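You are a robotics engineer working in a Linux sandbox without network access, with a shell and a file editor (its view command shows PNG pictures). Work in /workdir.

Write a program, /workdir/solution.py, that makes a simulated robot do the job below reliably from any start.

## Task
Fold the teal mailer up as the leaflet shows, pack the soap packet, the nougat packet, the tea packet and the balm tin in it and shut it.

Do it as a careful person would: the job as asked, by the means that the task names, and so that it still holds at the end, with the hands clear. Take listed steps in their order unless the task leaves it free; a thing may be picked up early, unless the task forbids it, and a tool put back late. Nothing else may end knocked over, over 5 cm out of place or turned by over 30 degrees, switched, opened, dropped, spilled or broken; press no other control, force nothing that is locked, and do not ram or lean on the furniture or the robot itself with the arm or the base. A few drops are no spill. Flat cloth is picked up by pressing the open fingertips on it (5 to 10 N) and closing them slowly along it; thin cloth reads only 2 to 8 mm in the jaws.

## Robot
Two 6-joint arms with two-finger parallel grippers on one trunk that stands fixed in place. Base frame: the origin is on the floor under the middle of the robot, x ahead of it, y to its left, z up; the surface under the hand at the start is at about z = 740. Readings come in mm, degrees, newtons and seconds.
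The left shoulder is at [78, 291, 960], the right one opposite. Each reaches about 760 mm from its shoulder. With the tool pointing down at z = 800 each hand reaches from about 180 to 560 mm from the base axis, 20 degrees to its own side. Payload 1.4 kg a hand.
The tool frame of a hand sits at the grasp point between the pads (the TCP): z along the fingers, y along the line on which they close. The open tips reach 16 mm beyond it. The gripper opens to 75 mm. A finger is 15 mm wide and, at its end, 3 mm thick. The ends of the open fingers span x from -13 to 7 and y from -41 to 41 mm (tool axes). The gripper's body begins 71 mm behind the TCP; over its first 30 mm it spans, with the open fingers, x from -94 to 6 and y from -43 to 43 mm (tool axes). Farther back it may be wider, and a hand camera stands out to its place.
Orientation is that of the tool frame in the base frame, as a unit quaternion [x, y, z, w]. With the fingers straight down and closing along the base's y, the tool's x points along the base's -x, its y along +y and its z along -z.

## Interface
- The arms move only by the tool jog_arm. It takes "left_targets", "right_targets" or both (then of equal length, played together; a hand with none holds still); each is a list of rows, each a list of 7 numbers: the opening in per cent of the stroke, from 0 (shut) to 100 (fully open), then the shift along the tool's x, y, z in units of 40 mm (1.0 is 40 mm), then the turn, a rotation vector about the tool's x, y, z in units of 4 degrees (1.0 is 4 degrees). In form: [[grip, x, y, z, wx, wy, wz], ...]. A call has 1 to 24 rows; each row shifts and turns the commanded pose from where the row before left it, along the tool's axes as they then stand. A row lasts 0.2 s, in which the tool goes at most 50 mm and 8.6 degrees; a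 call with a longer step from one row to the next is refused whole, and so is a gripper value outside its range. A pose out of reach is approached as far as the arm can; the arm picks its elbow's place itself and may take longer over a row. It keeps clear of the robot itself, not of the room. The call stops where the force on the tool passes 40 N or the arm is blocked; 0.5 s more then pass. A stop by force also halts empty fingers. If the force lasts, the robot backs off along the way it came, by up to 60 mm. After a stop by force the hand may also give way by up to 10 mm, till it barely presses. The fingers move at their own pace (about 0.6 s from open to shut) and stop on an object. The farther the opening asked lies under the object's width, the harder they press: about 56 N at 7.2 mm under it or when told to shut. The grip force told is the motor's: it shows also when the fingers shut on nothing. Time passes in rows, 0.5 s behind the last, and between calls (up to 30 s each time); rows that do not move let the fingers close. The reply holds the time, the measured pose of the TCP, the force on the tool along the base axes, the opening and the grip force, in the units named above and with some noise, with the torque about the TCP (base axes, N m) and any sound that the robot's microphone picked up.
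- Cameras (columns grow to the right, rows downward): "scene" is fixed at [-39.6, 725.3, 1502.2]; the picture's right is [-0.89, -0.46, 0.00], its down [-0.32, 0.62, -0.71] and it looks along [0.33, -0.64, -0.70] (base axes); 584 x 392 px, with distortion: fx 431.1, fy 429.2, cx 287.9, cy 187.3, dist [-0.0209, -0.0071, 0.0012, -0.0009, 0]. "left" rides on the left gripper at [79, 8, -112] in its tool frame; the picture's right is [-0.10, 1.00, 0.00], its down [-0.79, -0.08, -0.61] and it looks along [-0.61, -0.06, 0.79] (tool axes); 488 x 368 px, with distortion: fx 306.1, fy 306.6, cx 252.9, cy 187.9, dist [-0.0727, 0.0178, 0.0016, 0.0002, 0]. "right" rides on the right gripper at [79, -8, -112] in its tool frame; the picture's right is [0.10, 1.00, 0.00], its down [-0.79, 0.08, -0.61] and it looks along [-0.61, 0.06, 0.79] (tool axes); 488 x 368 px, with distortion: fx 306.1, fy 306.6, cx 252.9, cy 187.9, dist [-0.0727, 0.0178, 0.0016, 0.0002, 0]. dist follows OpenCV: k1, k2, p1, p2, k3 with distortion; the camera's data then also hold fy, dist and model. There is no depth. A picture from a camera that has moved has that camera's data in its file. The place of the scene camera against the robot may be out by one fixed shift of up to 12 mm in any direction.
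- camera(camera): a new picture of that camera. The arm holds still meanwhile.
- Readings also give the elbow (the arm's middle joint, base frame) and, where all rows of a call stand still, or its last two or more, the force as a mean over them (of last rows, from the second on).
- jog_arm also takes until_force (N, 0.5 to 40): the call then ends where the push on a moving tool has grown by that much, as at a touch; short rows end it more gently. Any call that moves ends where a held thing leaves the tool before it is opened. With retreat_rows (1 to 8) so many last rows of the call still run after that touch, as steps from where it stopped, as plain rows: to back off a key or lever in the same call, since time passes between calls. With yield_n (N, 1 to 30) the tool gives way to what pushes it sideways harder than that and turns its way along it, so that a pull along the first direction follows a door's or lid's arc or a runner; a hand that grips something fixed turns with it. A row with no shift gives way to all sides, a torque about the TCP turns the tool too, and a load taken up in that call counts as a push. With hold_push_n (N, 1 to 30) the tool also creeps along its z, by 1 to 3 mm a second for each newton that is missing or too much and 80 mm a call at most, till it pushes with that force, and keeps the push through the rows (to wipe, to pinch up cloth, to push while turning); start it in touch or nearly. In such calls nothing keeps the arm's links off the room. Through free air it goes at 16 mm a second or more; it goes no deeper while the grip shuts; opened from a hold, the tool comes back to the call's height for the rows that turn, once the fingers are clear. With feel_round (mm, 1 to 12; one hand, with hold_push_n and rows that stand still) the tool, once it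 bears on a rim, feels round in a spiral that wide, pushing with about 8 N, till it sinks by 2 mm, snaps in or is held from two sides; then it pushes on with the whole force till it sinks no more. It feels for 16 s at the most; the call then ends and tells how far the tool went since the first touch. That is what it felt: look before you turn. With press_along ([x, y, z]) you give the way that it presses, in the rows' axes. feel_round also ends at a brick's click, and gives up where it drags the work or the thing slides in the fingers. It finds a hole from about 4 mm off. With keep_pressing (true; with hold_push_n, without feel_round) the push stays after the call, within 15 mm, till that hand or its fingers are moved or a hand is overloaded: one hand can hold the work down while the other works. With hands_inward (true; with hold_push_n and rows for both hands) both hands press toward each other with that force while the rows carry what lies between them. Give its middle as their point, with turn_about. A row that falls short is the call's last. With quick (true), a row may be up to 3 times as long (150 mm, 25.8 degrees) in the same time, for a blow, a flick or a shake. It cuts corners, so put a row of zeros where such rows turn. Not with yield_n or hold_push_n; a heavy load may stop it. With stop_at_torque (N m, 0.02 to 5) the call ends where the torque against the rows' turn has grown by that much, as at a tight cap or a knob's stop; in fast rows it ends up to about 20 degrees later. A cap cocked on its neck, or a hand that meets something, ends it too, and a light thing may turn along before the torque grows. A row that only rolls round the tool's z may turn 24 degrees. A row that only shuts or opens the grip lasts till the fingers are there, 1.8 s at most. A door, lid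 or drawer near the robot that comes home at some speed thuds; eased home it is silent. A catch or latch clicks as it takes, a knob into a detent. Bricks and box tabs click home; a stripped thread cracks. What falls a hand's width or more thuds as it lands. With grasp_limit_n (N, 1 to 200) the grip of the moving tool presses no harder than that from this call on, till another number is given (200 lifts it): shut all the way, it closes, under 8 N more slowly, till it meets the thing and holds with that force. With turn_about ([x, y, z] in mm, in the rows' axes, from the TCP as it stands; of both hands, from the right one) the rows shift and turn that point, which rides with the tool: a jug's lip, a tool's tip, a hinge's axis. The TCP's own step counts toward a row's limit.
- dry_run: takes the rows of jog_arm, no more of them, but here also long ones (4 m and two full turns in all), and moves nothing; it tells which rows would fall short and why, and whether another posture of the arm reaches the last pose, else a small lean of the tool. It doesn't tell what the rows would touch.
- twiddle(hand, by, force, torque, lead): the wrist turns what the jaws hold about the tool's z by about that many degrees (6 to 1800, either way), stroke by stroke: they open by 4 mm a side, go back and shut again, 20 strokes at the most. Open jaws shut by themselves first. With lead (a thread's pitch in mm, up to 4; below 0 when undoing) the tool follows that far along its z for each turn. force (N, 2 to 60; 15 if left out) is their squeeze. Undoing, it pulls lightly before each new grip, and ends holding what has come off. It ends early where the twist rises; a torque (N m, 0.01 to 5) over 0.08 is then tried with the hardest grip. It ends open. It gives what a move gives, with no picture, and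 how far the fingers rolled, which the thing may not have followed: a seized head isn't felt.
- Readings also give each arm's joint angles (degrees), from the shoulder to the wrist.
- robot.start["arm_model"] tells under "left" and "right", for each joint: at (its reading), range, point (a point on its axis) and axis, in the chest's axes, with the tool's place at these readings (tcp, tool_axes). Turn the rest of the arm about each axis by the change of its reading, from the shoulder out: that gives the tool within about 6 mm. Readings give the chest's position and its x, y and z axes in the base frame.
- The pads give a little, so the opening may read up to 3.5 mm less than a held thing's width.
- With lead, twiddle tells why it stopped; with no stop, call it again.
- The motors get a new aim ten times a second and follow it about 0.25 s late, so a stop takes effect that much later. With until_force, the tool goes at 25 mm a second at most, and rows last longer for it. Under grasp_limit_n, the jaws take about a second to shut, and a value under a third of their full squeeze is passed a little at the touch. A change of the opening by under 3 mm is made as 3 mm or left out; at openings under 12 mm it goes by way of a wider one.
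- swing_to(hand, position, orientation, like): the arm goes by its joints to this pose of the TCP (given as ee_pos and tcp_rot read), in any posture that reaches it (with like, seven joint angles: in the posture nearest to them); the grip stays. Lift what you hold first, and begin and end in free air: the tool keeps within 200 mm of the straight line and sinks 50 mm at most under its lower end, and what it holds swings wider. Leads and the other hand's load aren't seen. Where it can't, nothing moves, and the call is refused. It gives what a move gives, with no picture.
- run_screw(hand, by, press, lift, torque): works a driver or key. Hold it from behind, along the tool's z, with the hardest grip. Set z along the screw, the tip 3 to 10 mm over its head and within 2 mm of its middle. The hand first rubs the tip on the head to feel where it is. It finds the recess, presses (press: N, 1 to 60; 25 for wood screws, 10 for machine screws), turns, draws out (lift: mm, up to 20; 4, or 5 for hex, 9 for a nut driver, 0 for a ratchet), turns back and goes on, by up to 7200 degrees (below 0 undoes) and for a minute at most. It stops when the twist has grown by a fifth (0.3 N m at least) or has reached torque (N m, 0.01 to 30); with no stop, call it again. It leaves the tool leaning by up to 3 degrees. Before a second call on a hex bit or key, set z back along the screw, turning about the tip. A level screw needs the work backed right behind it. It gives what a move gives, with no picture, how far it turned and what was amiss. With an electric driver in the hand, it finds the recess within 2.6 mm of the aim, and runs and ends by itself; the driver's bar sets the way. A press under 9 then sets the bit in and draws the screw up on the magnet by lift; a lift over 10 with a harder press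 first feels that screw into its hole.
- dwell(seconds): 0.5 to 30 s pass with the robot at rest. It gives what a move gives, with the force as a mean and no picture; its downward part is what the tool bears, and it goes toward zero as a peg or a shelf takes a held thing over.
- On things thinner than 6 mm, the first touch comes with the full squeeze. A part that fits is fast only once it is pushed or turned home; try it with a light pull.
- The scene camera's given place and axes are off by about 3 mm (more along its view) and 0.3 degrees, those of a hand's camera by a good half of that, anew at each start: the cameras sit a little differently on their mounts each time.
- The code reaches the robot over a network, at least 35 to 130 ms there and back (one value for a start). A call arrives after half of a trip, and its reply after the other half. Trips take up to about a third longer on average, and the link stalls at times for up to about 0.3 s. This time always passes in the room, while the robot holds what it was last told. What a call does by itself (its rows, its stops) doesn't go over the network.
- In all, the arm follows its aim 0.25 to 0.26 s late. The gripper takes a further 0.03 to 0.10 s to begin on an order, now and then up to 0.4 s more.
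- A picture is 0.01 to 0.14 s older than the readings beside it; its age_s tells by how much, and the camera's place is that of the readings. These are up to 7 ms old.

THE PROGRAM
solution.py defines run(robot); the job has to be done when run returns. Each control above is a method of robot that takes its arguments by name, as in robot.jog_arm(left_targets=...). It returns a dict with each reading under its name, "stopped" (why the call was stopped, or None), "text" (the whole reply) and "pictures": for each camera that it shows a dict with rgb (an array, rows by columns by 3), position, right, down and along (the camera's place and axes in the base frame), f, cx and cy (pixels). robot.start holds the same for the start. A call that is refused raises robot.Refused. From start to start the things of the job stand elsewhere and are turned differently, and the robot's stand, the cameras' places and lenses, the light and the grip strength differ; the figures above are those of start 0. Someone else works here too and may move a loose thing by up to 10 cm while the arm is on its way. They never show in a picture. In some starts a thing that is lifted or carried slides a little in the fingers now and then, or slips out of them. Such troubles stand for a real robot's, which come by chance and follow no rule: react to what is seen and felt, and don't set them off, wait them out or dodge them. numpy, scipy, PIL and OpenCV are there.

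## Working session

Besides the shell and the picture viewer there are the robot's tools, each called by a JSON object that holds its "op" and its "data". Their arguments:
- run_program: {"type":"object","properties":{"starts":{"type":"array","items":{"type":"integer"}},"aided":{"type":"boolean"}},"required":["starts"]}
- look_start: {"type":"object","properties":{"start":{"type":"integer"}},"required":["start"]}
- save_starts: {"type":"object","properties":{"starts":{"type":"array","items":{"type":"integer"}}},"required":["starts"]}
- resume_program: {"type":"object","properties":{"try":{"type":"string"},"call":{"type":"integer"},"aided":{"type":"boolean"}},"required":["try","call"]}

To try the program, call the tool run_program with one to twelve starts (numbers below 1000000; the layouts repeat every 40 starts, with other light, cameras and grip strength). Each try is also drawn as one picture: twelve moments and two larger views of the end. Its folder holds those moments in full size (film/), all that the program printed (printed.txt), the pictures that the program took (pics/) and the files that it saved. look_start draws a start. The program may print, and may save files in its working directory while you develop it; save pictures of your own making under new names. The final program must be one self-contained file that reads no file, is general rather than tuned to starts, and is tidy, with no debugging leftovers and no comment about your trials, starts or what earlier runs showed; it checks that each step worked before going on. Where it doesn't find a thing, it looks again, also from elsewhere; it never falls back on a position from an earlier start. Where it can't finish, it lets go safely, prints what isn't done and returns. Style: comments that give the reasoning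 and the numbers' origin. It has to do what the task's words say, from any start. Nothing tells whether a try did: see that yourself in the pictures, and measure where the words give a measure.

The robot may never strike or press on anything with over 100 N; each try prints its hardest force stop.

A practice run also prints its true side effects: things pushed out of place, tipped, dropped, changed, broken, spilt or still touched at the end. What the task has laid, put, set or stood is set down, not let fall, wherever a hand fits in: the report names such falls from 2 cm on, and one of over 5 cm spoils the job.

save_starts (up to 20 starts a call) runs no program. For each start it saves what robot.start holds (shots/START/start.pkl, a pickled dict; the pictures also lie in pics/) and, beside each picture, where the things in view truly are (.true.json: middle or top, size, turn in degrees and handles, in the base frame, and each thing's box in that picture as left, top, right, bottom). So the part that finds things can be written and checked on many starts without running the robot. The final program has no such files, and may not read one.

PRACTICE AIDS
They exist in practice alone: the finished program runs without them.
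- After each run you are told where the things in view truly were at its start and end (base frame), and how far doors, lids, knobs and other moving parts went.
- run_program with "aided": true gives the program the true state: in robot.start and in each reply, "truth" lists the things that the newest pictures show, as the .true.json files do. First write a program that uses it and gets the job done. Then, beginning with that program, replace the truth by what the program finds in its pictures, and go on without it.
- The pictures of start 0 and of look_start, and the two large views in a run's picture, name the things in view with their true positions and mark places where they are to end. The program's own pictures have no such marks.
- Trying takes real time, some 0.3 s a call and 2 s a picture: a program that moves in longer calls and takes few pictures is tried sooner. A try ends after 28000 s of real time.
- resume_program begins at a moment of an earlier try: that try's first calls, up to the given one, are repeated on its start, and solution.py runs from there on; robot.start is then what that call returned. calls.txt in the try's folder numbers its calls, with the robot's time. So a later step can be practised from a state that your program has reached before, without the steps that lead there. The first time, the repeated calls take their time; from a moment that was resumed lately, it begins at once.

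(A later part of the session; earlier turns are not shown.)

{"op": "run_program", "data": {"starts": [0,2,3,4,6,8,9,10,11,12,13,14], "aided": true}}

```text
start 0: the program ran to its end; ended at 1757 s after 1043 calls; force stops 0; side effects: none; picture: runs/097_start0/film.png
truly, at the start (base frame, mm): teal mailer middle [308.0, 36.0, 741.0], turned -134.0 degrees; soap packet middle [346.0, 397.0, 751.0], turned -120.0 degrees; teal mailer inside top [311.0, 33.0, 743.0], turned -134.0 degrees; nougat packet middle [340.0, 476.0, 750.0], turned -24.0 degrees; tea packet middle [282.0, -228.0, 751.0], turned -160.0 degrees; teal mailer right back ear middle [286.0, -109.0, 741.0], turned to 0.0 degrees (shut 90.0, open 0.0); teal mailer right lid wing middle [357.0, -160.0, 741.0], turned to 0.0 degrees (shut 90.0, open 0.0); teal mailer back wall middle [370.0, -24.0, 741.0], turned to -0.0 degrees (shut 90.0, open 0.0); teal mailer lid middle [431.0, -82.0, 741.0], turned to -0.0 degrees (shut 90.0, open 0.0); teal mailer right outer wall middle [220.0, -57.0, 741.0], turned to -0.0 degrees (shut 90.0, open 0.0); teal mailer right wall top middle [198.0, -80.0, 741.0], turned to 0.0 degrees (shut 90.0, open 0.0); teal mailer tuck flap middle [489.0, -137.0, 741.0], turned to -0.0 degrees (shut 90.0, open 0.0); teal mailer left front ear middle [330.0, 180.0, 741.0], turned to -0.0 degrees (shut 90.0, open 0.0); teal mailer front wall middle [247.0, 94.0, 741.0], turned to 0.0 degrees (shut 90.0, open 0.0); teal mailer left back ear middle [452.0, 64.0, 741.0], turned to 0.0 degrees (shut 90.0, open 0.0); teal mailer left lid wing middle [506.0, -4.0, 741.0], turned to 0.0 degrees (shut 90.0, open 0.0)
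truly, at the end (base frame, mm): teal mailer right wall top middle [465.0, -110.0, 799.0], turned to 93.7 degrees (shut 90.0, open 0.0); teal mailer left wall top middle [464.0, 80.0, 799.0], turned to 92.1 degrees (shut 90.0, open 0.0); teal mailer right lid wing middle [464.0, -97.0, 778.0], turned to 103.0 degrees (shut 90.0, open 0.0); teal mailer right outer wall middle [465.0, -113.0, 771.0], turned to 89.5 degrees (shut 90.0, open 0.0); teal mailer right inner wall middle [465.0, -106.0, 771.0], turned to 85.6 degrees (shut 90.0, open 0.0); teal mailer left lid wing middle [463.0, 68.0, 778.0], turned to 102.2 degrees (shut 90.0, open 0.0); teal mailer left outer wall middle [464.0, 84.0, 771.0], turned to 89.5 degrees (shut 90.0, open 0.0); teal mailer tuck flap middle [410.0, -15.0, 773.0], turned to 90.5 degrees (shut 90.0, open 0.0); teal mailer left inner wall middle [464.0, 76.0, 771.0], turned to 87.2 degrees (shut 90.0, open 0.0); teal mailer front wall middle [407.0, -15.0, 770.0], turned to 89.1 degrees (shut 90.0, open 0.0); teal mailer lid middle [465.0, -15.0, 799.0], turned to 89.1 degrees (shut 90.0, open 0.0); teal mailer back wall middle [520.0, -15.0, 771.0], turned to 91.2 degrees (shut 90.0, open 0.0)
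truly, parts that move: teal mailer right back ear turns from 90 (shut) to 0 (open) degrees: 0 at the start, -1 to 127.5 on the way, 89.5 at the end; teal mailer right lid wing turns from 90 (shut) to 0 (open) degrees: 0 at the start, 0 to 172 on the way, 103 at the end; teal mailer back wall turns from 90 (shut) to 0 (open) degrees: -0 at the start, -0 to 138.7 on the way, 91.2 at the end; teal mailer lid turns from 90 (shut) to 0 (open) degrees: -0 at the start, -6.5 to 89.8 on the way, 89.1 at the end; teal mailer right outer wall turns from 90 (shut) to 0 (open) degrees: -0 at the start, -0 to 90.4 on the way, 89.5 at the end; teal mailer right wall top turns from 90 (shut) to 0 (open) degrees: 0 at the start, 0 to 95 on the way, 93.7 at the end; teal mailer tuck flap turns from 90 (shut) to 0 (open) degrees: -0 at the start, -0 to 115.9 on the way, 90.5 at the end; teal mailer left front ear turns from 90 (shut) to 0 (open) degrees: -0 at the start, -8.9 to 135.9 on the way, 89.5 at the end

start 2: the program ran to its end; ended at 1594 s after 987 calls; force stops 0; side effects: none; picture: runs/097_start2/film.png
truly, at the start (base frame, mm): teal mailer middle [465.0, -70.0, 741.0], turned -57.0 degrees; soap packet middle [334.0, 243.0, 751.0], turned -74.0 degrees; teal mailer inside top [468.0, -68.0, 743.0], turned -57.0 degrees; nougat packet middle [462.0, 351.0, 750.0], turned 20.0 degrees; tea packet middle [510.0, -453.0, 751.0], turned -39.0 degrees; balm tin middle [419.0, -382.0, 751.0], turned -88.0 degrees; teal mailer left inner wall middle [360.0, 90.0, 741.0], turned to 0.0 degrees (shut 90.0, open 0.0); teal mailer left wall top middle [377.0, 64.0, 741.0], turned to 0.0 degrees (shut 90.0, open 0.0); teal mailer left outer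 wall middle [395.0, 37.0, 741.0], turned to -0.0 degrees (shut 90.0, open 0.0); teal mailer left front ear middle [329.0, -16.0, 741.0], turned to -0.0 degrees (shut 90.0, open 0.0); teal mailer front wall middle [394.0, -117.0, 741.0], turned to 0.0 degrees (shut 90.0, open 0.0); teal mailer right front ear middle [460.0, -216.0, 741.0], turned to -0.0 degrees (shut 90.0, open 0.0); teal mailer left back ear middle [470.0, 76.0, 741.0], turned to 0.0 degrees (shut 90.0, open 0.0); teal mailer right outer wall middle [535.0, -177.0, 741.0], turned to -0.0 degrees (shut 90.0, open 0.0); teal mailer left lid wing middle [548.0, 114.0, 741.0], turned to 0.0 degrees (shut 90.0, open 0.0); teal mailer right wall top middle [553.0, -204.0, 741.0], turned to 0.0 degrees (shut 90.0, open 0.0)
truly, at the end (base frame, mm): teal mailer right wall top middle [460.0, -105.0, 799.0], turned to 93.6 degrees (shut 90.0, open 0.0); teal mailer left wall top middle [473.0, 85.0, 800.0], turned to 86.5 degrees (shut 90.0, open 0.0); teal mailer right outer wall middle [459.0, -109.0, 771.0], turned to 89.5 degrees (shut 90.0, open 0.0); teal mailer right lid wing middle [461.0, -93.0, 776.0], turned to 102.2 degrees (shut 90.0, open 0.0); teal mailer right inner wall middle [460.0, -101.0, 771.0], turned to 85.6 degrees (shut 90.0, open 0.0); teal mailer left outer wall middle [473.0, 88.0, 771.0], turned to 89.5 degrees (shut 90.0, open 0.0); teal mailer left lid wing middle [472.0, 72.0, 776.0], turned to 102.2 degrees (shut 90.0, open 0.0); teal mailer left inner wall middle [473.0, 81.0, 771.0], turned to 92.8 degrees (shut 90.0, open 0.0); teal mailer front wall middle [410.0, -6.0, 770.0], turned to 89.2 degrees (shut 90.0, open 0.0); teal mailer tuck flap middle [413.0, -6.0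, 769.0], turned to 88.3 degrees (shut 90.0, open 0.0); teal mailer lid middle [467.0, -10.0, 797.0], turned to 91.3 degrees (shut 90.0, open 0.0); teal mailer back wall middle [522.0, -14.0, 771.0], turned to 91.2 degrees (shut 90.0, open 0.0)
truly, parts that move: teal mailer left inner wall turns from 90 (shut) to 0 (open) degrees: 0 at the start, 0 to 107.9 on the way, 92.8 at the end; teal mailer left wall top turns from 90 (shut) to 0 (open) degrees: 0 at the start, 0 to 98.1 on the way, 86.5 at the end; teal mailer left outer wall turns from 90 (shut) to 0 (open) degrees: -0 at the start, -0.6 to 90.3 on the way, 89.5 at the end; teal mailer left front ear turns from 90 (shut) to 0 (open) degrees: -0 at the start, -7.1 to 152.3 on the way, 89.5 at the end; teal mailer front wall turns from 90 (shut) to 0 (open) degrees: 0 at the start, 0 to 138.2 on the way, 89.2 at the end; teal mailer right front ear turns from 90 (shut) to 0 (open) degrees: -0 at the start, -7.1 to 138.7 on the way, 89.5 at the end; teal mailer left back ear turns from 90 (shut) to 0 (open) degrees: 0 at the start, -1.1 to 162 on the way, 89.5 at the end; teal mailer right outer wall turns from 90 (shut) to 0 (open) degrees: -0 at the start, -0.2 to 90.4 on the way, 89.5 at the end

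start 3: the program ran to its end; ended at 274 s after 132 calls; force stops 0; side effects: none; picture: runs/097_start3/film.png
truly, at the start (base frame, mm): teal mailer middle [314.0, 166.0, 741.0], turned -51.0 degrees; soap packet middle [204.0, 453.0, 751.0], turned -92.0 degrees; teal mailer inside top [317.0, 168.0, 743.0], turned -51.0 degrees; nougat packet middle [289.0, 451.0, 750.0], turned 81.0 degrees; tea packet middle [377.0, -189.0, 751.0], turned 7.0 degrees; balm tin middle [417.0, -291.0, 751.0], turned 146.0 degrees; teal mailer right front ear middle [325.0, 20.0, 741.0], turned to -0.0 degrees (shut 90.0, open 0.0); teal mailer front wall middle [248.0, 112.0, 741.0], turned to 0.0 degrees (shut 90.0, open 0.0); teal mailer right outer wall middle [395.0, 67.0, 741.0], turned to -0.0 degrees (shut 90.0, open 0.0); teal mailer right wall top middle [415.0, 42.0, 741.0], turned to 0.0 degrees (shut 90.0, open 0.0); teal mailer right inner wall middle [435.0, 17.0, 741.0], turned to 0.0 degrees (shut 90.0, open 0.0); teal mailer left back ear middle [303.0, 312.0, 741.0], turned to 0.0 degrees (shut 90.0, open 0.0); teal mailer left outer wall middle [233.0, 265.0, 741.0], turned to -0.0 degrees (shut 90.0, open 0.0); teal mailer left wall top middle [213.0, 290.0, 741.0], turned to 0.0 degrees (shut 90.0, open 0.0); teal mailer back wall middle [380.0, 220.0, 741.0], turned to -0.0 degrees (shut 90.0, open 0.0); teal mailer left inner wall middle [193.0, 314.0, 741.0], turned to 0.0 degrees (shut 90.0, open 0.0)
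truly, at the end (base frame, mm): teal mailer middle [314.0, 166.0, 741.0], turned -51.0 degrees; soap packet middle [179.0, 455.0, 751.0], turned -83.0 degrees; teal mailer inside top [317.0, 168.0, 743.0], turned -51.0 degrees; nougat packet middle [289.0, 451.0, 750.0], turned 81.0 degrees; tea packet middle [377.0, -189.0, 751.0], turned 7.0 degrees; balm tin middle [417.0, -291.0, 751.0], turned 146.0 degrees; teal mailer left inner wall middle [193.0, 314.0, 741.0], turned to 0.0 degrees (shut 90.0, open 0.0); teal mailer left wall top middle [213.0, 290.0, 741.0], turned to 0.0 degrees (shut 90.0, open 0.0); teal mailer left back ear middle [303.0, 312.0, 741.0], turned to 0.0 degrees (shut 90.0, open 0.0); teal mailer left outer wall middle [233.0, 265.0, 741.0], turned to -0.0 degrees (shut 90.0, open 0.0); teal mailer left lid wing middle [377.0, 357.0, 741.0], turned to 0.0 degrees (shut 90.0, open 0.0); teal mailer left front ear middle [173.0, 205.0, 741.0], turned to -0.0 degrees (shut 90.0, open 0.0); teal mailer back wall middle [380.0, 220.0, 741.0], turned to -0.0 degrees (shut 90.0, open 0.0); teal mailer lid middle [445.0, 273.0, 741.0], turned to -0.0 degrees (shut 90.0, open 0.0); teal mailer front wall middle [248.0, 112.0, 741.0], turned to 0.0 degrees (shut 90.0, open 0.0); teal mailer tuck flap middle [507.0, 324.0, 741.0], turned to -0.0 degrees (shut 90.0, open 0.0)
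truly, parts that move: teal mailer right front ear turns from 90 (shut) to 0 (open) degrees: -0 at the start, -0 to -0 on the way, -0 at the end; teal mailer front wall turns from 90 (shut) to 0 (open) degrees: 0 at the start, 0 to 0 on the way, 0 at the end; teal mailer right outer wall turns from 90 (shut) to 0 (open) degrees: -0 at the start, -0 to -0 on the way, -0 at the end; teal mailer right wall top turns from 90 (shut) to 0 (open) degrees: 0 at the start, 0 to 0 on the way, 0 at the end; teal mailer right inner wall turns from 90 (shut) to 0 (open) degrees: 0 at the start, 0 to 0 on the way, 0 at the end; teal mailer left back ear turns from 90 (shut) to 0 (open) degrees: 0 at the start, 0 to 0 on the way, 0 at the end; teal mailer left outer wall turns from 90 (shut) to 0 (open) degrees: -0 at the start, -0 to -0 on the way, -0 at the end; teal mailer left wall top turns from 90 (shut) to 0 (open) degrees: 0 at the start, 0 to 0 on the way, 0 at the end

start 4: the program ran to its end; ended at 1541 s after 983 calls; force stops 0; side effects: none; picture: runs/097_start4/film.png
truly, at the start (base frame, mm): teal mailer middle [462.0, -21.0, 741.0], turned -52.0 degrees; soap packet middle [653.0, 287.0, 751.0], turned 80.0 degrees; teal mailer inside top [466.0, -18.0, 743.0], turned -52.0 degrees; nougat packet middle [416.0, 253.0, 750.0], turned -124.0 degrees; tea packet middle [339.0, -196.0, 751.0], turned 57.0 degrees; balm tin middle [375.0, -375.0, 751.0], turned -1.0 degrees; teal mailer left inner wall middle [345.0, 131.0, 741.0], turned to 0.0 degrees (shut 90.0, open 0.0); teal mailer left wall top middle [365.0, 106.0, 741.0], turned to 0.0 degrees (shut 90.0, open 0.0); teal mailer left outer wall middle [385.0, 80.0, 741.0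], turned to -0.0 degrees (shut 90.0, open 0.0); teal mailer front wall middle [395.0, -73.0, 741.0], turned to 0.0 degrees (shut 90.0, open 0.0); teal mailer right front ear middle [469.0, -167.0, 741.0], turned to -0.0 degrees (shut 90.0, open 0.0); teal mailer left back ear middle [456.0, 126.0, 741.0], turned to 0.0 degrees (shut 90.0, open 0.0); teal mailer left front ear middle [323.0, 23.0, 741.0], turned to -0.0 degrees (shut 90.0, open 0.0); teal mailer left lid wing middle [531.0, 169.0, 741.0], turned to 0.0 degrees (shut 90.0, open 0.0); teal mailer right outer wall middle [540.0, -122.0, 741.0], turned to -0.0 degrees (shut 90.0, open 0.0); teal mailer right wall top middle [560.0, -147.0, 741.0], turned to 0.0 degrees (shut 90.0, open 0.0)
truly, at the end (base frame, mm): teal mailer middle [476.0, -9.0, 741.0], turned -84.0 degrees; soap packet middle [386.0, 470.0, 751.0], turned 119.0 degrees; teal mailer inside top [480.0, -9.0, 743.0], turned -84.0 degrees; balm tin middle [386.0, -464.0, 751.0], turned 0.0 degrees; teal mailer left front ear middle [425.0, 92.0, 773.0], turned to 62.7 degrees (shut 90.0, open 0.0); teal mailer left inner wall middle [456.0, 176.0, 768.0], turned to 18.2 degrees (shut 90.0, open 0.0); teal mailer right front ear middle [450.0, -112.0, 773.0], turned to 79.4 degrees (shut 90.0, open 0.0); teal mailer left lid wing middle [544.0, 107.0, 853.0], turned to 0.1 degrees (shut 90.0, open 0.0); teal mailer left wall top middle [459.0, 149.0, 753.0], turned to 0.1 degrees (shut 90.0, open 0.0); teal mailer left outer wall middle [462.0, 117.0, 747.0], turned to 11.0 degrees (shut 90.0, open 0.0); teal mailer right wall top middle [493.0, -164.0, 759.0], turned to 67.0 degrees (shut 90.0, open 0.0); teal mailer front wall middle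 [415.0, -16.0, 770.0], turned to 80.1 degrees (shut 90.0, open 0.0); teal mailer right lid wing middle [568.0, -108.0, 853.0], turned to 0.0 degrees (shut 90.0, open 0.0); teal mailer right inner wall middle [490.0, -137.0, 754.0], turned to 114.8 degrees (shut 90.0, open 0.0); teal mailer left back ear middle [505.0, 102.0, 773.0], turned to 59.5 degrees (shut 90.0, open 0.0); teal mailer right outer wall middle [490.0, -135.0, 748.0], turned to 13.6 degrees (shut 90.0, open 0.0)
truly, parts that move: teal mailer left inner wall turns from 90 (shut) to 0 (open) degrees: 0 at the start, 0 to 50.2 on the way, 18.2 at the end; teal mailer left wall top turns from 90 (shut) to 0 (open) degrees: 0 at the start, -0.8 to 8 on the way, 0.1 at the end; teal mailer left outer wall turns from 90 (shut) to 0 (open) degrees: -0 at the start, -0.1 to 81.3 on the way, 11 at the end; teal mailer front wall turns from 90 (shut) to 0 (open) degrees: 0 at the start, 0 to 140.8 on the way, 80.1 at the end; teal mailer right front ear turns from 90 (shut) to 0 (open) degrees: -0 at the start, -12.4 to 134.8 on the way, 79.4 at the end; teal mailer left back ear turns from 90 (shut) to 0 (open) degrees: 0 at the start, -1.1 to 130 on the way, 59.5 at the end; teal mailer left front ear turns from 90 (shut) to 0 (open) degrees: -0 at the start, -12.4 to 135.3 on the way, 62.7 at the end; teal mailer left lid wing turns from 90 (shut) to 0 (open) degrees: 0 at the start, 0 to 0.1 on the way, 0.1 at the end

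start 6: the program ran to its end; ended at 1644 s after 1047 calls; force stops 0; side effects: none; picture: runs/097_start6/film.png
truly, at the start (base frame, mm): teal mailer middle [422.0, -94.0, 741.0], turned 67.0 degrees; soap packet middle [245.0, 244.0, 751.0], turned -50.0 degrees; teal mailer inside top [418.0, -92.0, 743.0], turned 67.0 degrees; nougat packet middle [361.0, 147.0, 750.0], turned 171.0 degrees; tea packet middle [600.0, -247.0, 751.0], turned -100.0 degrees; balm tin middle [218.0, -227.0, 751.0], turned -167.0 degrees; teal mailer right lid wing middle [309.0, 73.0, 741.0], turned to 0.0 degrees (shut 90.0, open 0.0); teal mailer left outer wall middle [371.0, -211.0, 741.0], turned to -0.0 degrees (shut 90.0, open 0.0); teal mailer left back ear middle [297.0, -170.0, 741.0], turned to 0.0 degrees (shut 90.0, open 0.0); teal mailer left wall top middle [358.0, -241.0, 741.0], turned to 0.0 degrees (shut 90.0, open 0.0); teal mailer right back ear middle [392.0, 50.0, 741.0], turned to 0.0 degrees (shut 90.0, open 0.0); teal mailer left inner wall middle [345.0, -270.0, 741.0], turned to 0.0 degrees (shut 90.0, open 0.0); teal mailer back wall middle [343.0, -60.0, 741.0], turned to -0.0 degrees (shut 90.0, open 0.0); teal mailer left front ear middle [451.0, -237.0, 741.0], turned to -0.0 degrees (shut 90.0, open 0.0); teal mailer lid middle [266.0, -26.0, 741.0], turned to -0.0 degrees (shut 90.0, open 0.0); teal mailer left lid wing middle [222.0, -125.0, 741.0], turned to 0.0 degrees (shut 90.0, open 0.0)
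truly, at the end (base frame, mm): teal mailer right wall top middle [459.0, -96.0, 799.0], turned to 91.4 degrees (shut 90.0, open 0.0); teal mailer left wall top middle [466.0, 94.0, 800.0], turned to 89.8 degrees (shut 90.0, open 0.0); teal mailer left lid wing middle [465.0, 81.0, 779.0], turned to 102.2 degrees (shut 90.0, open 0.0); teal mailer right lid wing middle [459.0, -83.0, 779.0], turned to 103.4 degrees (shut 90.0, open 0.0); teal mailer right outer wall middle [459.0, -100.0, 771.0], turned to 89.5 degrees (shut 90.0, open 0.0); teal mailer left outer wall middle [466.0, 97.0, 771.0], turned to 89.5 degrees (shut 90.0, open 0.0); teal mailer right inner wall middle [460.0, -93.0, 771.0], turned to 87.9 degrees (shut 90.0, open 0.0); teal mailer left inner wall middle [466.0, 90.0, 771.0], turned to 89.5 degrees (shut 90.0, open 0.0); teal mailer tuck flap middle [409.0, 1.0, 774.0], turned to 90.8 degrees (shut 90.0, open 0.0); teal mailer front wall middle [406.0, 1.0, 770.0], turned to 89.1 degrees (shut 90.0, open 0.0); teal mailer lid middle [463.0, -1.0, 799.0], turned to 88.8 degrees (shut 90.0, open 0.0); teal mailer back wall middle [519.0, -3.0, 771.0], turned to 91.3 degrees (shut 90.0, open 0.0)
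truly, parts that move: teal mailer right lid wing turns from 90 (shut) to 0 (open) degrees: 0 at the start, -0.7 to 172 on the way, 103.4 at the end; teal mailer left outer wall turns from 90 (shut) to 0 (open) degrees: -0 at the start, -0.1 to 90.3 on the way, 89.5 at the end; teal mailer left back ear turns from 90 (shut) to 0 (open) degrees: 0 at the start, -6.5 to 162.7 on the way, 89.5 at the end; teal mailer left wall top turns from 90 (shut) to 0 (open) degrees: 0 at the start, -1 to 98.2 on the way, 89.8 at the end; teal mailer right back ear turns from 90 (shut) to 0 (open) degrees: 0 at the start, -6.5 to 127.8 on the way, 89.5 at the end; teal mailer left inner wall turns from 90 (shut) to 0 (open) degrees: 0 at the start, 0 to 108 on the way, 89.5 at the end; teal mailer back wall turns from 90 (shut) to 0 (open) degrees: -0 at the start, -0 to 137.9 on the way, 91.3 at the end; teal mailer left front ear turns from 90 (shut) to 0 (open) degrees: -0 at the start, -20.1 to 137.8 on the way, 89.5 at the end

start 8: the program ran to its end; ended at 1551 s after 963 calls; force stops 0; side effects: none; picture: runs/097_start8/film.png
truly, at the start (base frame, mm): teal mailer middle [376.0, -87.0, 741.0], turned -10.0 degrees; soap packet middle [225.0, 265.0, 751.0], turned -72.0 degrees; teal mailer inside top [376.0, -83.0, 743.0], turned -10.0 degrees; nougat packet middle [215.0, 170.0, 750.0], turned 69.0 degrees; tea packet middle [242.0, -246.0, 751.0], turned 179.0 degrees; balm tin middle [375.0, -298.0, 751.0], turned 119.0 degrees; teal mailer left lid wing middle [299.0, 100.0, 741.0], turned to 0.0 degrees (shut 90.0, open 0.0); teal mailer lid middle [405.0, 80.0, 741.0], turned to -0.0 degrees (shut 90.0, open 0.0); teal mailer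 left back ear middle [273.0, 17.0, 741.0], turned to 0.0 degrees (shut 90.0, open 0.0); teal mailer tuck flap middle [419.0, 159.0, 741.0], turned to -0.0 degrees (shut 90.0, open 0.0); teal mailer back wall middle [391.0, -2.0, 741.0], turned to -0.0 degrees (shut 90.0, open 0.0); teal mailer left outer wall middle [250.0, -64.0, 741.0], turned to -0.0 degrees (shut 90.0, open 0.0); teal mailer left front ear middle [243.0, -148.0, 741.0], turned to -0.0 degrees (shut 90.0, open 0.0); teal mailer left wall top middle [218.0, -59.0, 741.0], turned to 0.0 degrees (shut 90.0, open 0.0); teal mailer front wall middle [361.0, -171.0, 741.0], turned to 0.0 degrees (shut 90.0, open 0.0); teal mailer left inner wall middle [187.0, -53.0, 741.0], turned to 0.0 degrees (shut 90.0, open 0.0)
truly, at the end (base frame, mm): teal mailer right wall top middle [450.0, -95.0, 799.0], turned to 93.6 degrees (shut 90.0, open 0.0); teal mailer left wall top middle [456.0, 95.0, 800.0], turned to 90.2 degrees (shut 90.0, open 0.0); teal mailer right lid wing middle [450.0, -82.0, 779.0], turned to 103.4 degrees (shut 90.0, open 0.0); teal mailer right outer wall middle [450.0, -99.0, 771.0], turned to 89.5 degrees (shut 90.0, open 0.0); teal mailer right inner wall middle [450.0, -92.0, 771.0], turned to 85.7 degrees (shut 90.0, open 0.0); teal mailer left lid wing middle [455.0, 82.0, 779.0], turned to 102.2 degrees (shut 90.0, open 0.0); teal mailer left outer wall middle [456.0, 98.0, 771.0], turned to 89.5 degrees (shut 90.0, open 0.0); teal mailer left inner wall middle [456.0, 91.0, 771.0], turned to 89.1 degrees (shut 90.0, open 0.0); teal mailer tuck flap middle [399.0, 1.0, 774.0], turned to 91.1 degrees (shut 90.0, open 0.0); teal mailer front wall middle [396.0, 2.0, 770.0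], turned to 89.1 degrees (shut 90.0, open 0.0); teal mailer lid middle [453.0, 0.0, 800.0], turned to 88.4 degrees (shut 90.0, open 0.0); teal mailer back wall middle [509.0, -2.0, 771.0], turned to 91.3 degrees (shut 90.0, open 0.0)
truly, parts that move: teal mailer left lid wing turns from 90 (shut) to 0 (open) degrees: 0 at the start, -0.4 to 172 on the way, 102.2 at the end; teal mailer lid turns from 90 (shut) to 0 (open) degrees: -0 at the start, -7.4 to 88.9 on the way, 88.4 at the end; teal mailer left back ear turns from 90 (shut) to 0 (open) degrees: 0 at the start, -3.9 to 161.8 on the way, 89.5 at the end; teal mailer tuck flap turns from 90 (shut) to 0 (open) degrees: -0 at the start, -0 to 115.9 on the way, 91.1 at the end; teal mailer back wall turns from 90 (shut) to 0 (open) degrees: -0 at the start, -0 to 136.6 on the way, 91.3 at the end; teal mailer left outer wall turns from 90 (shut) to 0 (open) degrees: -0 at the start, -0.1 to 90.4 on the way, 89.5 at the end; teal mailer left front ear turns from 90 (shut) to 0 (open) degrees: -0 at the start, -8.9 to 135.5 on the way, 89.5 at the end; teal mailer left wall top turns from 90 (shut) to 0 (open) degrees: 0 at the start, -0.1 to 98.1 on the way, 90.2 at the end

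start 9: the program ran to its end; ended at 1610 s after 1004 calls; force stops 0; side effects: none; picture: runs/097_start9/film.png
truly, at the start (base frame, mm): teal mailer middle [437.0, -33.0, 741.0], turned 172.0 degrees; soap packet middle [334.0, 243.0, 751.0], turned -110.0 degrees; teal mailer inside top [436.0, -37.0, 743.0], turned 172.0 degrees; nougat packet middle [239.0, 145.0, 750.0], turned 124.0 degrees; tea packet middle [340.0, -400.0, 751.0], turned 10.0 degrees; balm tin middle [507.0, -381.0, 751.0], turned 95.0 degrees; teal mailer right lid wing middle [305.0, -186.0, 741.0], turned to 0.0 degrees (shut 90.0, open 0.0); teal mailer tuck flap middle [401.0, -280.0, 741.0], turned to -0.0 degrees (shut 90.0, open 0.0); teal mailer right inner wall middle [247.0, -5.0, 741.0], turned to 0.0 degrees (shut 90.0, open 0.0); teal mailer right wall top middle [279.0, -10.0, 741.0], turned to 0.0 degrees (shut 90.0, open 0.0); teal mailer lid middle [412.0, -201.0, 741.0], turned to -0.0 degrees (shut 90.0, open 0.0); teal mailer right front ear middle [331.0, 68.0, 741.0], turned to -0.0 degrees (shut 90.0, open 0.0); teal mailer right outer wall middle [311.0, -14.0, 741.0], turned to -0.0 degrees (shut 90.0, open 0.0); teal mailer right back ear middle [306.0, -99.0, 741.0], turned to 0.0 degrees (shut 90.0, open 0.0); teal mailer back wall middle [424.0, -118.0, 741.0], turned to -0.0 degrees (shut 90.0, open 0.0); teal mailer front wall middle [449.0, 51.0, 741.0], turned to 0.0 degrees (shut 90.0, open 0.0)
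truly, at the end (base frame, mm): teal mailer right wall top middle [475.0, -86.0, 799.0], turned to 93.7 degrees (shut 90.0, open 0.0); teal mailer left wall top middle [480.0, 104.0, 800.0], turned to 90.4 degrees (shut 90.0, open 0.0); teal mailer right lid wing middle [475.0, -72.0, 779.0], turned to 104.4 degrees (shut 90.0, open 0.0); teal mailer left lid wing middle [479.0, 92.0, 779.0], turned to 102.2 degrees (shut 90.0, open 0.0); teal mailer right outer wall middle [475.0, -89.0, 771.0], turned to 89.5 degrees (shut 90.0, open 0.0); teal mailer left outer wall middle [480.0, 108.0, 771.0], turned to 89.5 degrees (shut 90.0, open 0.0); teal mailer right inner wall middle [475.0, -82.0, 771.0], turned to 85.6 degrees (shut 90.0, open 0.0); teal mailer left inner wall middle [480.0, 101.0, 771.0], turned to 88.9 degrees (shut 90.0, open 0.0); teal mailer tuck flap middle [424.0, 11.0, 774.0], turned to 90.9 degrees (shut 90.0, open 0.0); teal mailer front wall middle [421.0, 11.0, 770.0], turned to 89.1 degrees (shut 90.0, open 0.0); teal mailer lid middle [478.0, 9.0, 799.0], turned to 88.7 degrees (shut 90.0, open 0.0); teal mailer back wall middle [534.0, 8.0, 771.0], turned to 91.3 degrees (shut 90.0, open 0.0)
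truly, parts that move: teal mailer right lid wing turns from 90 (shut) to 0 (open) degrees: 0 at the start, -0.3 to 172 on the way, 104.4 at the end; teal mailer tuck flap turns from 90 (shut) to 0 (open) degrees: -0 at the start, -0.1 to 115.9 on the way, 90.9 at the end; teal mailer right inner wall turns from 90 (shut) to 0 (open) degrees: 0 at the start, 0 to 111.2 on the way, 85.6 at the end; teal mailer right wall top turns from 90 (shut) to 0 (open) degrees: 0 at the start, 0 to 94.9 on the way, 93.7 at the end; teal mailer lid turns from 90 (shut) to 0 (open) degrees: -0 at the start, -4.9 to 88.9 on the way, 88.7 at the end; teal mailer right front ear turns from 90 (shut) to 0 (open) degrees: -0 at the start, -20.1 to 134.5 on the way, 89.5 at the end; teal mailer right outer wall turns from 90 (shut) to 0 (open) degrees: -0 at the start, -0.2 to 90.4 on the way, 89.5 at the end; teal mailer right back ear turns from 90 (shut) to 0 (open) degrees: 0 at the start, -4.5 to 128.3 on the way, 89.5 at the end

start 10: the program ran to its end; ended at 277 s after 200 calls; force stops 0; side effects: none; picture: runs/097_start10/film.png
truly, at the start (base frame, mm): teal mailer middle [303.0, -163.0, 741.0], turned -14.0 degrees; soap packet middle [193.0, 130.0, 751.0], turned 75.0 degrees; teal mailer inside top [304.0, -159.0, 743.0], turned -14.0 degrees; nougat packet middle [292.0, 197.0, 750.0], turned 173.0 degrees; tea packet middle [235.0, -547.0, 751.0], turned -50.0 degrees; balm tin middle [463.0, -475.0, 751.0], turned 91.0 degrees; teal mailer back wall middle [324.0, -80.0, 741.0], turned to -0.0 degrees (shut 90.0, open 0.0); teal mailer left back ear middle [207.0, -52.0, 741.0], turned to 0.0 degrees (shut 90.0, open 0.0); teal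 mailer left lid wing middle [240.0, 29.0, 741.0], turned to 0.0 degrees (shut 90.0, open 0.0); teal mailer lid middle [344.0, 2.0, 741.0], turned to -0.0 degrees (shut 90.0, open 0.0); teal mailer left outer wall middle [180.0, -132.0, 741.0], turned to -0.0 degrees (shut 90.0, open 0.0); teal mailer tuck flap middle [364.0, 80.0, 741.0], turned to -0.0 degrees (shut 90.0, open 0.0); teal mailer right lid wing middle [450.0, -24.0, 741.0], turned to 0.0 degrees (shut 90.0, open 0.0); teal mailer right back ear middle [440.0, -110.0, 741.0], turned to 0.0 degrees (shut 90.0, open 0.0); teal mailer left front ear middle [166.0, -215.0, 741.0], turned to -0.0 degrees (shut 90.0, open 0.0); teal mailer front wall middle [282.0, -245.0, 741.0], turned to 0.0 degrees (shut 90.0, open 0.0)
truly, at the end (base frame, mm): teal mailer middle [303.0, -163.0, 741.0], turned -14.0 degrees; soap packet middle [193.0, 130.0, 751.0], turned 75.0 degrees; teal mailer inside top [304.0, -159.0, 743.0], turned -14.0 degrees; nougat packet middle [381.0, 465.0, 750.0], turned -152.0 degrees; tea packet middle [357.0, -473.0, 751.0], turned -120.0 degrees; balm tin middle [463.0, -475.0, 751.0], turned 91.0 degrees; teal mailer left lid wing middle [240.0, 29.0, 741.0], turned to 0.0 degrees (shut 90.0, open 0.0); teal mailer tuck flap middle [364.0, 80.0, 741.0], turned to -0.0 degrees (shut 90.0, open 0.0); teal mailer left back ear middle [207.0, -52.0, 741.0], turned to 0.0 degrees (shut 90.0, open 0.0); teal mailer lid middle [344.0, 2.0, 741.0], turned to -0.0 degrees (shut 90.0, open 0.0); teal mailer front wall middle [282.0, -245.0, 741.0], turned to 0.0 degrees (shut 90.0, open 0.0); teal mailer back wall middle [324.0, -80.0, 741.0], turned to -0.0 degrees (shut 90.0, open 0.0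); teal mailer right front ear middle [399.0, -273.0, 741.0], turned to -0.0 degrees (shut 90.0, open 0.0); teal mailer left inner wall middle [117.0, -116.0, 741.0], turned to -0.0 degrees (shut 90.0, open 0.0); teal mailer left wall top middle [148.0, -124.0, 741.0], turned to -0.0 degrees (shut 90.0, open 0.0); teal mailer left outer wall middle [180.0, -132.0, 741.0], turned to -0.0 degrees (shut 90.0, open 0.0)
truly, parts that move: teal mailer back wall turns from 90 (shut) to 0 (open) degrees: -0 at the start, -0 to -0 on the way, -0 at the end; teal mailer left back ear turns from 90 (shut) to 0 (open) degrees: 0 at the start, 0 to 0 on the way, 0 at the end; teal mailer left lid wing turns from 90 (shut) to 0 (open) degrees: 0 at the start, 0 to 0 on the way, 0 at the end; teal mailer lid turns from 90 (shut) to 0 (open) degrees: -0 at the start, -0 to -0 on the way, -0 at the end; teal mailer left outer wall turns from 90 (shut) to 0 (open) degrees: -0 at the start, -0 to -0 on the way, -0 at the end; teal mailer tuck flap turns from 90 (shut) to 0 (open) degrees: -0 at the start, -0 to -0 on the way, -0 at the end; teal mailer right lid wing turns from 90 (shut) to 0 (open) degrees: 0 at the start, 0 to 0 on the way, 0 at the end; teal mailer right back ear turns from 90 (shut) to 0 (open) degrees: 0 at the start, 0 to 0 on the way, 0 at the end

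start 11: the program ran to its end; ended at 1680 s after 1006 calls; force stops 0; side effects: none; picture: runs/097_start11/film.png
truly, at the start (base frame, mm): teal mailer middle [408.0, 15.0, 741.0], turned -169.0 degrees; soap packet middle [311.0, 223.0, 751.0], turned 16.0 degrees; teal mailer inside top [409.0, 11.0, 743.0], turned -169.0 degrees; nougat packet middle [434.0, 221.0, 750.0], turned 96.0 degrees; tea packet middle [304.0, -332.0, 751.0], turned -11.0 degrees; balm tin middle [568.0, -292.0, 751.0], turned 71.0 degrees; teal mailer right lid wing middle [335.0, -173.0, 741.0], turned to 0.0 degrees (shut 90.0, open 0.0); teal mailer lid middle [441.0, -151.0, 741.0], turned to -0.0 degrees (shut 90.0, open 0.0); teal mailer right back ear middle [307.0, -90.0, 741.0], turned to 0.0 degrees (shut 90.0, open 0.0); teal mailer tuck flap middle [457.0, -230.0, 741.0], turned to -0.0 degrees (shut 90.0, open 0.0); teal mailer back wall middle [425.0, -69.0, 741.0], turned to -0.0 degrees (shut 90.0, open 0.0); teal mailer right front ear middle [275.0, 75.0, 741.0], turned to -0.0 degrees (shut 90.0, open 0.0); teal mailer front wall middle [392.0, 99.0, 741.0], turned to 0.0 degrees (shut 90.0, open 0.0); teal mailer right outer wall middle [283.0, -9.0, 741.0], turned to -0.0 degrees (shut 90.0, open 0.0); teal mailer right wall top middle [252.0, -16.0, 741.0], turned to 0.0 degrees (shut 90.0, open 0.0); teal mailer left lid wing middle [548.0, -131.0, 741.0], turned to 0.0 degrees (shut 90.0, open 0.0)
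truly, at the end (base frame, mm): teal mailer left wall top middle [470.0, 88.0, 800.0], turned to 89.5 degrees (shut 90.0, open 0.0); teal mailer right wall top middle [472.0, -102.0, 799.0], turned to 93.6 degrees (shut 90.0, open 0.0); teal mailer left lid wing middle [470.0, 76.0, 778.0], turned to 102.2 degrees (shut 90.0, open 0.0); teal mailer left outer wall middle [470.0, 92.0, 771.0], turned to 89.5 degrees (shut 90.0, open 0.0); teal mailer right lid wing middle [471.0, -89.0, 778.0], turned to 102.8 degrees (shut 90.0, open 0.0); teal mailer left inner wall middle [470.0, 85.0, 771.0], turned to 89.8 degrees (shut 90.0, open 0.0); teal mailer right outer wall middle [472.0, -105.0, 771.0], turned to 89.5 degrees (shut 90.0, open 0.0); teal mailer right inner wall middle [472.0, -98.0, 771.0], turned to 85.7 degrees (shut 90.0, open 0.0); teal mailer tuck flap middle [417.0, -7.0, 772.0], turned to 90.0 degrees (shut 90.0, open 0.0); teal mailer front wall middle [414.0, -7.0, 770.0], turned to 89.1 degrees (shut 90.0, open 0.0); teal mailer lid middle [471.0, -7.0, 799.0], turned to 89.5 degrees (shut 90.0, open 0.0); teal mailer back wall middle [527.0, -6.0, 771.0], turned to 91.2 degrees (shut 90.0, open 0.0)
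truly, parts that move: teal mailer right lid wing turns from 90 (shut) to 0 (open) degrees: 0 at the start, -0.5 to 172 on the way, 102.8 at the end; teal mailer lid turns from 90 (shut) to 0 (open) degrees: -0 at the start, -6 to 90.5 on the way, 89.5 at the end; teal mailer right back ear turns from 90 (shut) to 0 (open) degrees: 0 at the start, -5.4 to 129.1 on the way, 89.5 at the end; teal mailer tuck flap turns from 90 (shut) to 0 (open) degrees: -0 at the start, -0 to 115.9 on the way, 90 at the end; teal mailer back wall turns from 90 (shut) to 0 (open) degrees: -0 at the start, -0 to 137.4 on the way, 91.2 at the end; teal mailer right front ear turns from 90 (shut) to 0 (open) degrees: -0 at the start, -13.8 to 135.7 on the way, 89.5 at the end; teal mailer front wall turns from 90 (shut) to 0 (open) degrees: 0 at the start, 0 to 141.4 on the way, 89.1 at the end; teal mailer right outer wall turns from 90 (shut) to 0 (open) degrees: -0 at the start, -0 to 90.4 on the way, 89.5 at the end

start 12: the program ran to its end; ended at 1514 s after 923 calls; force stops 0; side effects: none; picture: runs/097_start12/film.png
truly, at the start (base frame, mm): teal mailer middle [447.0, -105.0, 741.0], turned -127.0 degrees; soap packet middle [537.0, 264.0, 751.0], turned -54.0 degrees; teal mailer inside top [450.0, -107.0, 743.0], turned -127.0 degrees; nougat packet middle [470.0, 169.0, 750.0], turned -176.0 degrees; tea packet middle [451.0, -446.0, 751.0], turned -11.0 degrees; balm tin middle [629.0, -423.0, 751.0], turned -66.0 degrees; teal mailer right inner wall middle [330.0, -257.0, 741.0], turned to 0.0 degrees (shut 90.0, open 0.0); teal mailer right wall top middle [350.0, -232.0, 741.0], turned to 0.0 degrees (shut 90.0, open 0.0); teal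 mailer right outer wall middle [369.0, -206.0, 741.0], turned to -0.0 degrees (shut 90.0, open 0.0); teal mailer right back ear middle [441.0, -251.0, 741.0], turned to 0.0 degrees (shut 90.0, open 0.0); teal mailer right lid wing middle [516.0, -294.0, 741.0], turned to 0.0 degrees (shut 90.0, open 0.0); teal mailer right front ear middle [307.0, -149.0, 741.0], turned to -0.0 degrees (shut 90.0, open 0.0)
truly, at the end (base frame, mm): teal mailer right wall top middle [461.0, -97.0, 799.0], turned to 93.7 degrees (shut 90.0, open 0.0); teal mailer left wall top middle [463.0, 94.0, 799.0], turned to 91.5 degrees (shut 90.0, open 0.0); teal mailer right outer wall middle [461.0, -100.0, 771.0], turned to 89.5 degrees (shut 90.0, open 0.0); teal mailer right lid wing middle [461.0, -84.0, 776.0], turned to 102.0 degrees (shut 90.0, open 0.0); teal mailer right inner wall middle [461.0, -93.0, 771.0], turned to 85.6 degrees (shut 90.0, open 0.0); teal mailer left outer wall middle [463.0, 97.0, 771.0], turned to 89.5 degrees (shut 90.0, open 0.0); teal mailer left lid wing middle [464.0, 81.0, 776.0], turned to 102.3 degrees (shut 90.0, open 0.0); teal mailer left inner wall middle [463.0, 90.0, 771.0], turned to 87.8 degrees (shut 90.0, open 0.0); teal mailer front wall middle [405.0, -1.0, 770.0], turned to 89.3 degrees (shut 90.0, open 0.0); teal mailer tuck flap middle [408.0, -1.0, 769.0], turned to 88.1 degrees (shut 90.0, open 0.0); teal mailer lid middle [463.0, -1.0, 797.0], turned to 91.4 degrees (shut 90.0, open 0.0); teal mailer back wall middle [518.0, -2.0, 771.0], turned to 91.0 degrees (shut 90.0, open 0.0)
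truly, parts that move: teal mailer right inner wall turns from 90 (shut) to 0 (open) degrees: 0 at the start, 0 to 105.8 on the way, 85.6 at the end; teal mailer right wall top turns from 90 (shut) to 0 (open) degrees: 0 at the start, 0 to 94.9 on the way, 93.7 at the end; teal mailer right outer wall turns from 90 (shut) to 0 (open) degrees: -0 at the start, -0.1 to 90.4 on the way, 89.5 at the end; teal mailer right back ear turns from 90 (shut) to 0 (open) degrees: 0 at the start, -4.9 to 130.6 on the way, 89.5 at the end; teal mailer right lid wing turns from 90 (shut) to 0 (open) degrees: 0 at the start, -0.1 to 172 on the way, 102 at the end; teal mailer right front ear turns from 90 (shut) to 0 (open) degrees: -0 at the start, -18.5 to 132.8 on the way, 89.5 at the end; teal mailer back wall turns from 90 (shut) to 0 (open) degrees: -0 at the start, -0.1 to 137.1 on the way, 91 at the end; teal mailer lid turns from 90 (shut) to 0 (open) degrees: -0 at the start, -5.7 to 91.4 on the way, 91.4 at the end

start 13: the program ran to its end; ended at 1591 s after 969 calls; force stops 0; side effects: none; picture: runs/097_start13/film.png
truly, at the start (base frame, mm): teal mailer middle [409.0, -154.0, 741.0], turned 32.0 degrees; soap packet middle [369.0, 302.0, 751.0], turned 11.0 degrees; teal mailer inside top [407.0, -150.0, 743.0], turned 32.0 degrees; nougat packet middle [492.0, 212.0, 750.0], turned 119.0 degrees; tea packet middle [473.0, -366.0, 751.0], turned -78.0 degrees; balm tin middle [642.0, -396.0, 751.0], turned -76.0 degrees; teal mailer left outer wall middle [301.0, -222.0, 741.0], turned to -0.0 degrees (shut 90.0, open 0.0); teal mailer left wall top middle [274.0, -239.0, 741.0], turned to 0.0 degrees (shut 90.0, open 0.0);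 teal mailer left front ear middle [352.0, -289.0, 741.0], turned to -0.0 degrees (shut 90.0, open 0.0); teal mailer left inner wall middle [247.0, -256.0, 741.0], turned to 0.0 degrees (shut 90.0, open 0.0); teal mailer left back ear middle [263.0, -146.0, 741.0], turned to 0.0 degrees (shut 90.0, open 0.0); teal mailer front wall middle [454.0, -226.0, 741.0], turned to 0.0 degrees (shut 90.0, open 0.0); teal mailer back wall middle [363.0, -81.0, 741.0], turned to -0.0 degrees (shut 90.0, open 0.0); teal mailer left lid wing middle [227.0, -67.0, 741.0], turned to 0.0 degrees (shut 90.0, open 0.0); teal mailer lid middle [319.0, -10.0, 741.0], turned to -0.0 degrees (shut 90.0, open 0.0); teal mailer right outer wall middle [517.0, -86.0, 741.0], turned to -0.0 degrees (shut 90.0, open 0.0)
truly, at the end (base frame, mm): teal mailer right wall top middle [475.0, -103.0, 800.0], turned to 89.0 degrees (shut 90.0, open 0.0); teal mailer left wall top middle [468.0, 88.0, 799.0], turned to 91.3 degrees (shut 90.0, open 0.0); teal mailer right lid wing middle [474.0, -89.0, 778.0], turned to 103.9 degrees (shut 90.0, open 0.0); teal mailer right outer wall middle [475.0, -106.0, 771.0], turned to 89.5 degrees (shut 90.0, open 0.0); teal mailer right inner wall middle [475.0, -99.0, 771.0], turned to 90.3 degrees (shut 90.0, open 0.0); teal mailer left lid wing middle [468.0, 75.0, 778.0], turned to 102.2 degrees (shut 90.0, open 0.0); teal mailer left outer wall middle [468.0, 91.0, 771.0], turned to 89.5 degrees (shut 90.0, open 0.0); teal mailer left inner wall middle [469.0, 84.0, 771.0], turned to 87.9 degrees (shut 90.0, open 0.0); teal mailer tuck flap middle [418.0, -9.0, 773.0], turned to 90.5 degrees (shut 90.0, open 0.0); teal mailer front wall middle [415.0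, -9.0, 770.0], turned to 89.1 degrees (shut 90.0, open 0.0); teal mailer lid middle [472.0, -7.0, 799.0], turned to 89.1 degrees (shut 90.0, open 0.0); teal mailer back wall middle [528.0, -5.0, 771.0], turned to 91.3 degrees (shut 90.0, open 0.0)
truly, parts that move: teal mailer left outer wall turns from 90 (shut) to 0 (open) degrees: -0 at the start, -0.1 to 90.4 on the way, 89.5 at the end; teal mailer left wall top turns from 90 (shut) to 0 (open) degrees: 0 at the start, -1 to 98.9 on the way, 91.3 at the end; teal mailer left front ear turns from 90 (shut) to 0 (open) degrees: -0 at the start, -17.8 to 151.5 on the way, 89.5 at the end; teal mailer left inner wall turns from 90 (shut) to 0 (open) degrees: 0 at the start, -0.2 to 106.8 on the way, 87.9 at the end; teal mailer left back ear turns from 90 (shut) to 0 (open) degrees: 0 at the start, -1 to 165.1 on the way, 89.5 at the end; teal mailer front wall turns from 90 (shut) to 0 (open) degrees: 0 at the start, -0.1 to 142.7 on the way, 89.1 at the end; teal mailer back wall turns from 90 (shut) to 0 (open) degrees: -0 at the start, -0 to 137.3 on the way, 91.3 at the end; teal mailer left lid wing turns from 90 (shut) to 0 (open) degrees: 0 at the start, -1.5 to 172 on the way, 102.2 at the end

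start 14: the program ran to its end; ended at 1678 s after 1016 calls; force stops 0; side effects: none; picture: runs/097_start14/film.png
truly, at the start (base frame, mm): teal mailer middle [533.0, 69.0, 741.0], turned 144.0 degrees; soap packet middle [468.0, 360.0, 751.0], turned 99.0 degrees; teal mailer inside top [530.0, 66.0, 743.0], turned 144.0 degrees; nougat packet middle [573.0, 332.0, 750.0], turned 177.0 degrees; tea packet middle [507.0, -373.0, 751.0], turned -122.0 degrees; balm tin middle [403.0, -327.0, 751.0], turned -47.0 degrees; teal mailer right inner wall middle [377.0, 181.0, 741.0], turned to 0.0 degrees (shut 90.0, open 0.0); teal mailer right wall top middle [403.0, 162.0, 741.0], turned to 0.0 degrees (shut 90.0, open 0.0); teal mailer right outer wall middle [429.0, 144.0, 741.0], turned to -0.0 degrees (shut 90.0, open 0.0); teal mailer right back ear middle [386.0, 71.0, 741.0], turned to 0.0 degrees (shut 90.0, open 0.0); teal mailer right front ear middle [485.0, 207.0, 741.0], turned to -0.0 degrees (shut 90.0, open 0.0); teal mailer tuck flap middle [387.0, -134.0, 741.0], turned to -0.0 degrees (shut 90.0, open 0.0); teal mailer right lid wing middle [345.0, -6.0, 741.0], turned to 0.0 degrees (shut 90.0, open 0.0); teal mailer lid middle [434.0, -68.0, 741.0], turned to -0.0 degrees (shut 90.0, open 0.0); teal mailer back wall middle [483.0, 0.0, 741.0], turned to -0.0 degrees (shut 90.0, open 0.0); teal mailer front wall middle [583.0, 138.0, 741.0], turned to 0.0 degrees (shut 90.0, open 0.0)
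truly, at the end (base frame, mm): teal mailer left wall top middle [469.0, 102.0, 800.0], turned to 84.5 degrees (shut 90.0, open 0.0); teal mailer right wall top middle [478.0, -88.0, 799.0], turned to 93.6 degrees (shut 90.0, open 0.0); teal mailer left outer wall middle [469.0, 106.0, 771.0], turned to 89.5 degrees (shut 90.0, open 0.0); teal mailer left lid wing middle [470.0, 90.0, 776.0], turned to 102.3 degrees (shut 90.0, open 0.0); teal mailer left inner wall middle [469.0, 98.0, 772.0], turned to 94.7 degrees (shut 90.0, open 0.0); teal mailer right outer wall middle [478.0, -91.0, 771.0], turned to 89.5 degrees (shut 90.0, open 0.0); teal mailer right lid wing middle [478.0, -75.0, 776.0], turned to 102.1 degrees (shut 90.0, open 0.0); teal mailer right inner wall middle [478.0, -84.0, 771.0], turned to 85.7 degrees (shut 90.0, open 0.0); teal mailer front wall middle [417.0, 4.0, 770.0], turned to 89.3 degrees (shut 90.0, open 0.0); teal mailer tuck flap middle [420.0, 5.0, 769.0], turned to 88.2 degrees (shut 90.0, open 0.0); teal mailer lid middle [474.0, 7.0, 797.0], turned to 91.4 degrees (shut 90.0, open 0.0); teal mailer back wall middle [529.0, 10.0, 771.0], turned to 91.0 degrees (shut 90.0, open 0.0)
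truly, parts that move: teal mailer right inner wall turns from 90 (shut) to 0 (open) degrees: 0 at the start, 0 to 108.7 on the way, 85.7 at the end; teal mailer right wall top turns from 90 (shut) to 0 (open) degrees: 0 at the start, 0 to 96.8 on the way, 93.6 at the end; teal mailer right outer wall turns from 90 (shut) to 0 (open) degrees: -0 at the start, -0.6 to 90.3 on the way, 89.5 at the end; teal mailer right back ear turns from 90 (shut) to 0 (open) degrees: 0 at the start, -10.9 to 128.9 on the way, 89.5 at the end; teal mailer right front ear turns from 90 (shut) to 0 (open) degrees: -0 at the start, -11.4 to 134.9 on the way, 89.5 at the end; teal mailer tuck flap turns from 90 (shut) to 0 (open) degrees: -0 at the start, -0.1 to 115.9 on the way, 88.2 at the end; teal mailer right lid wing turns from 90 (shut) to 0 (open) degrees: 0 at the start, -0.2 to 172 on the way, 102.1 at the end; teal mailer lid turns from 90 (shut) to 0 (open) degrees: -0 at the start, -5.7 to 91.4 on the way, 91.4 at the end
```

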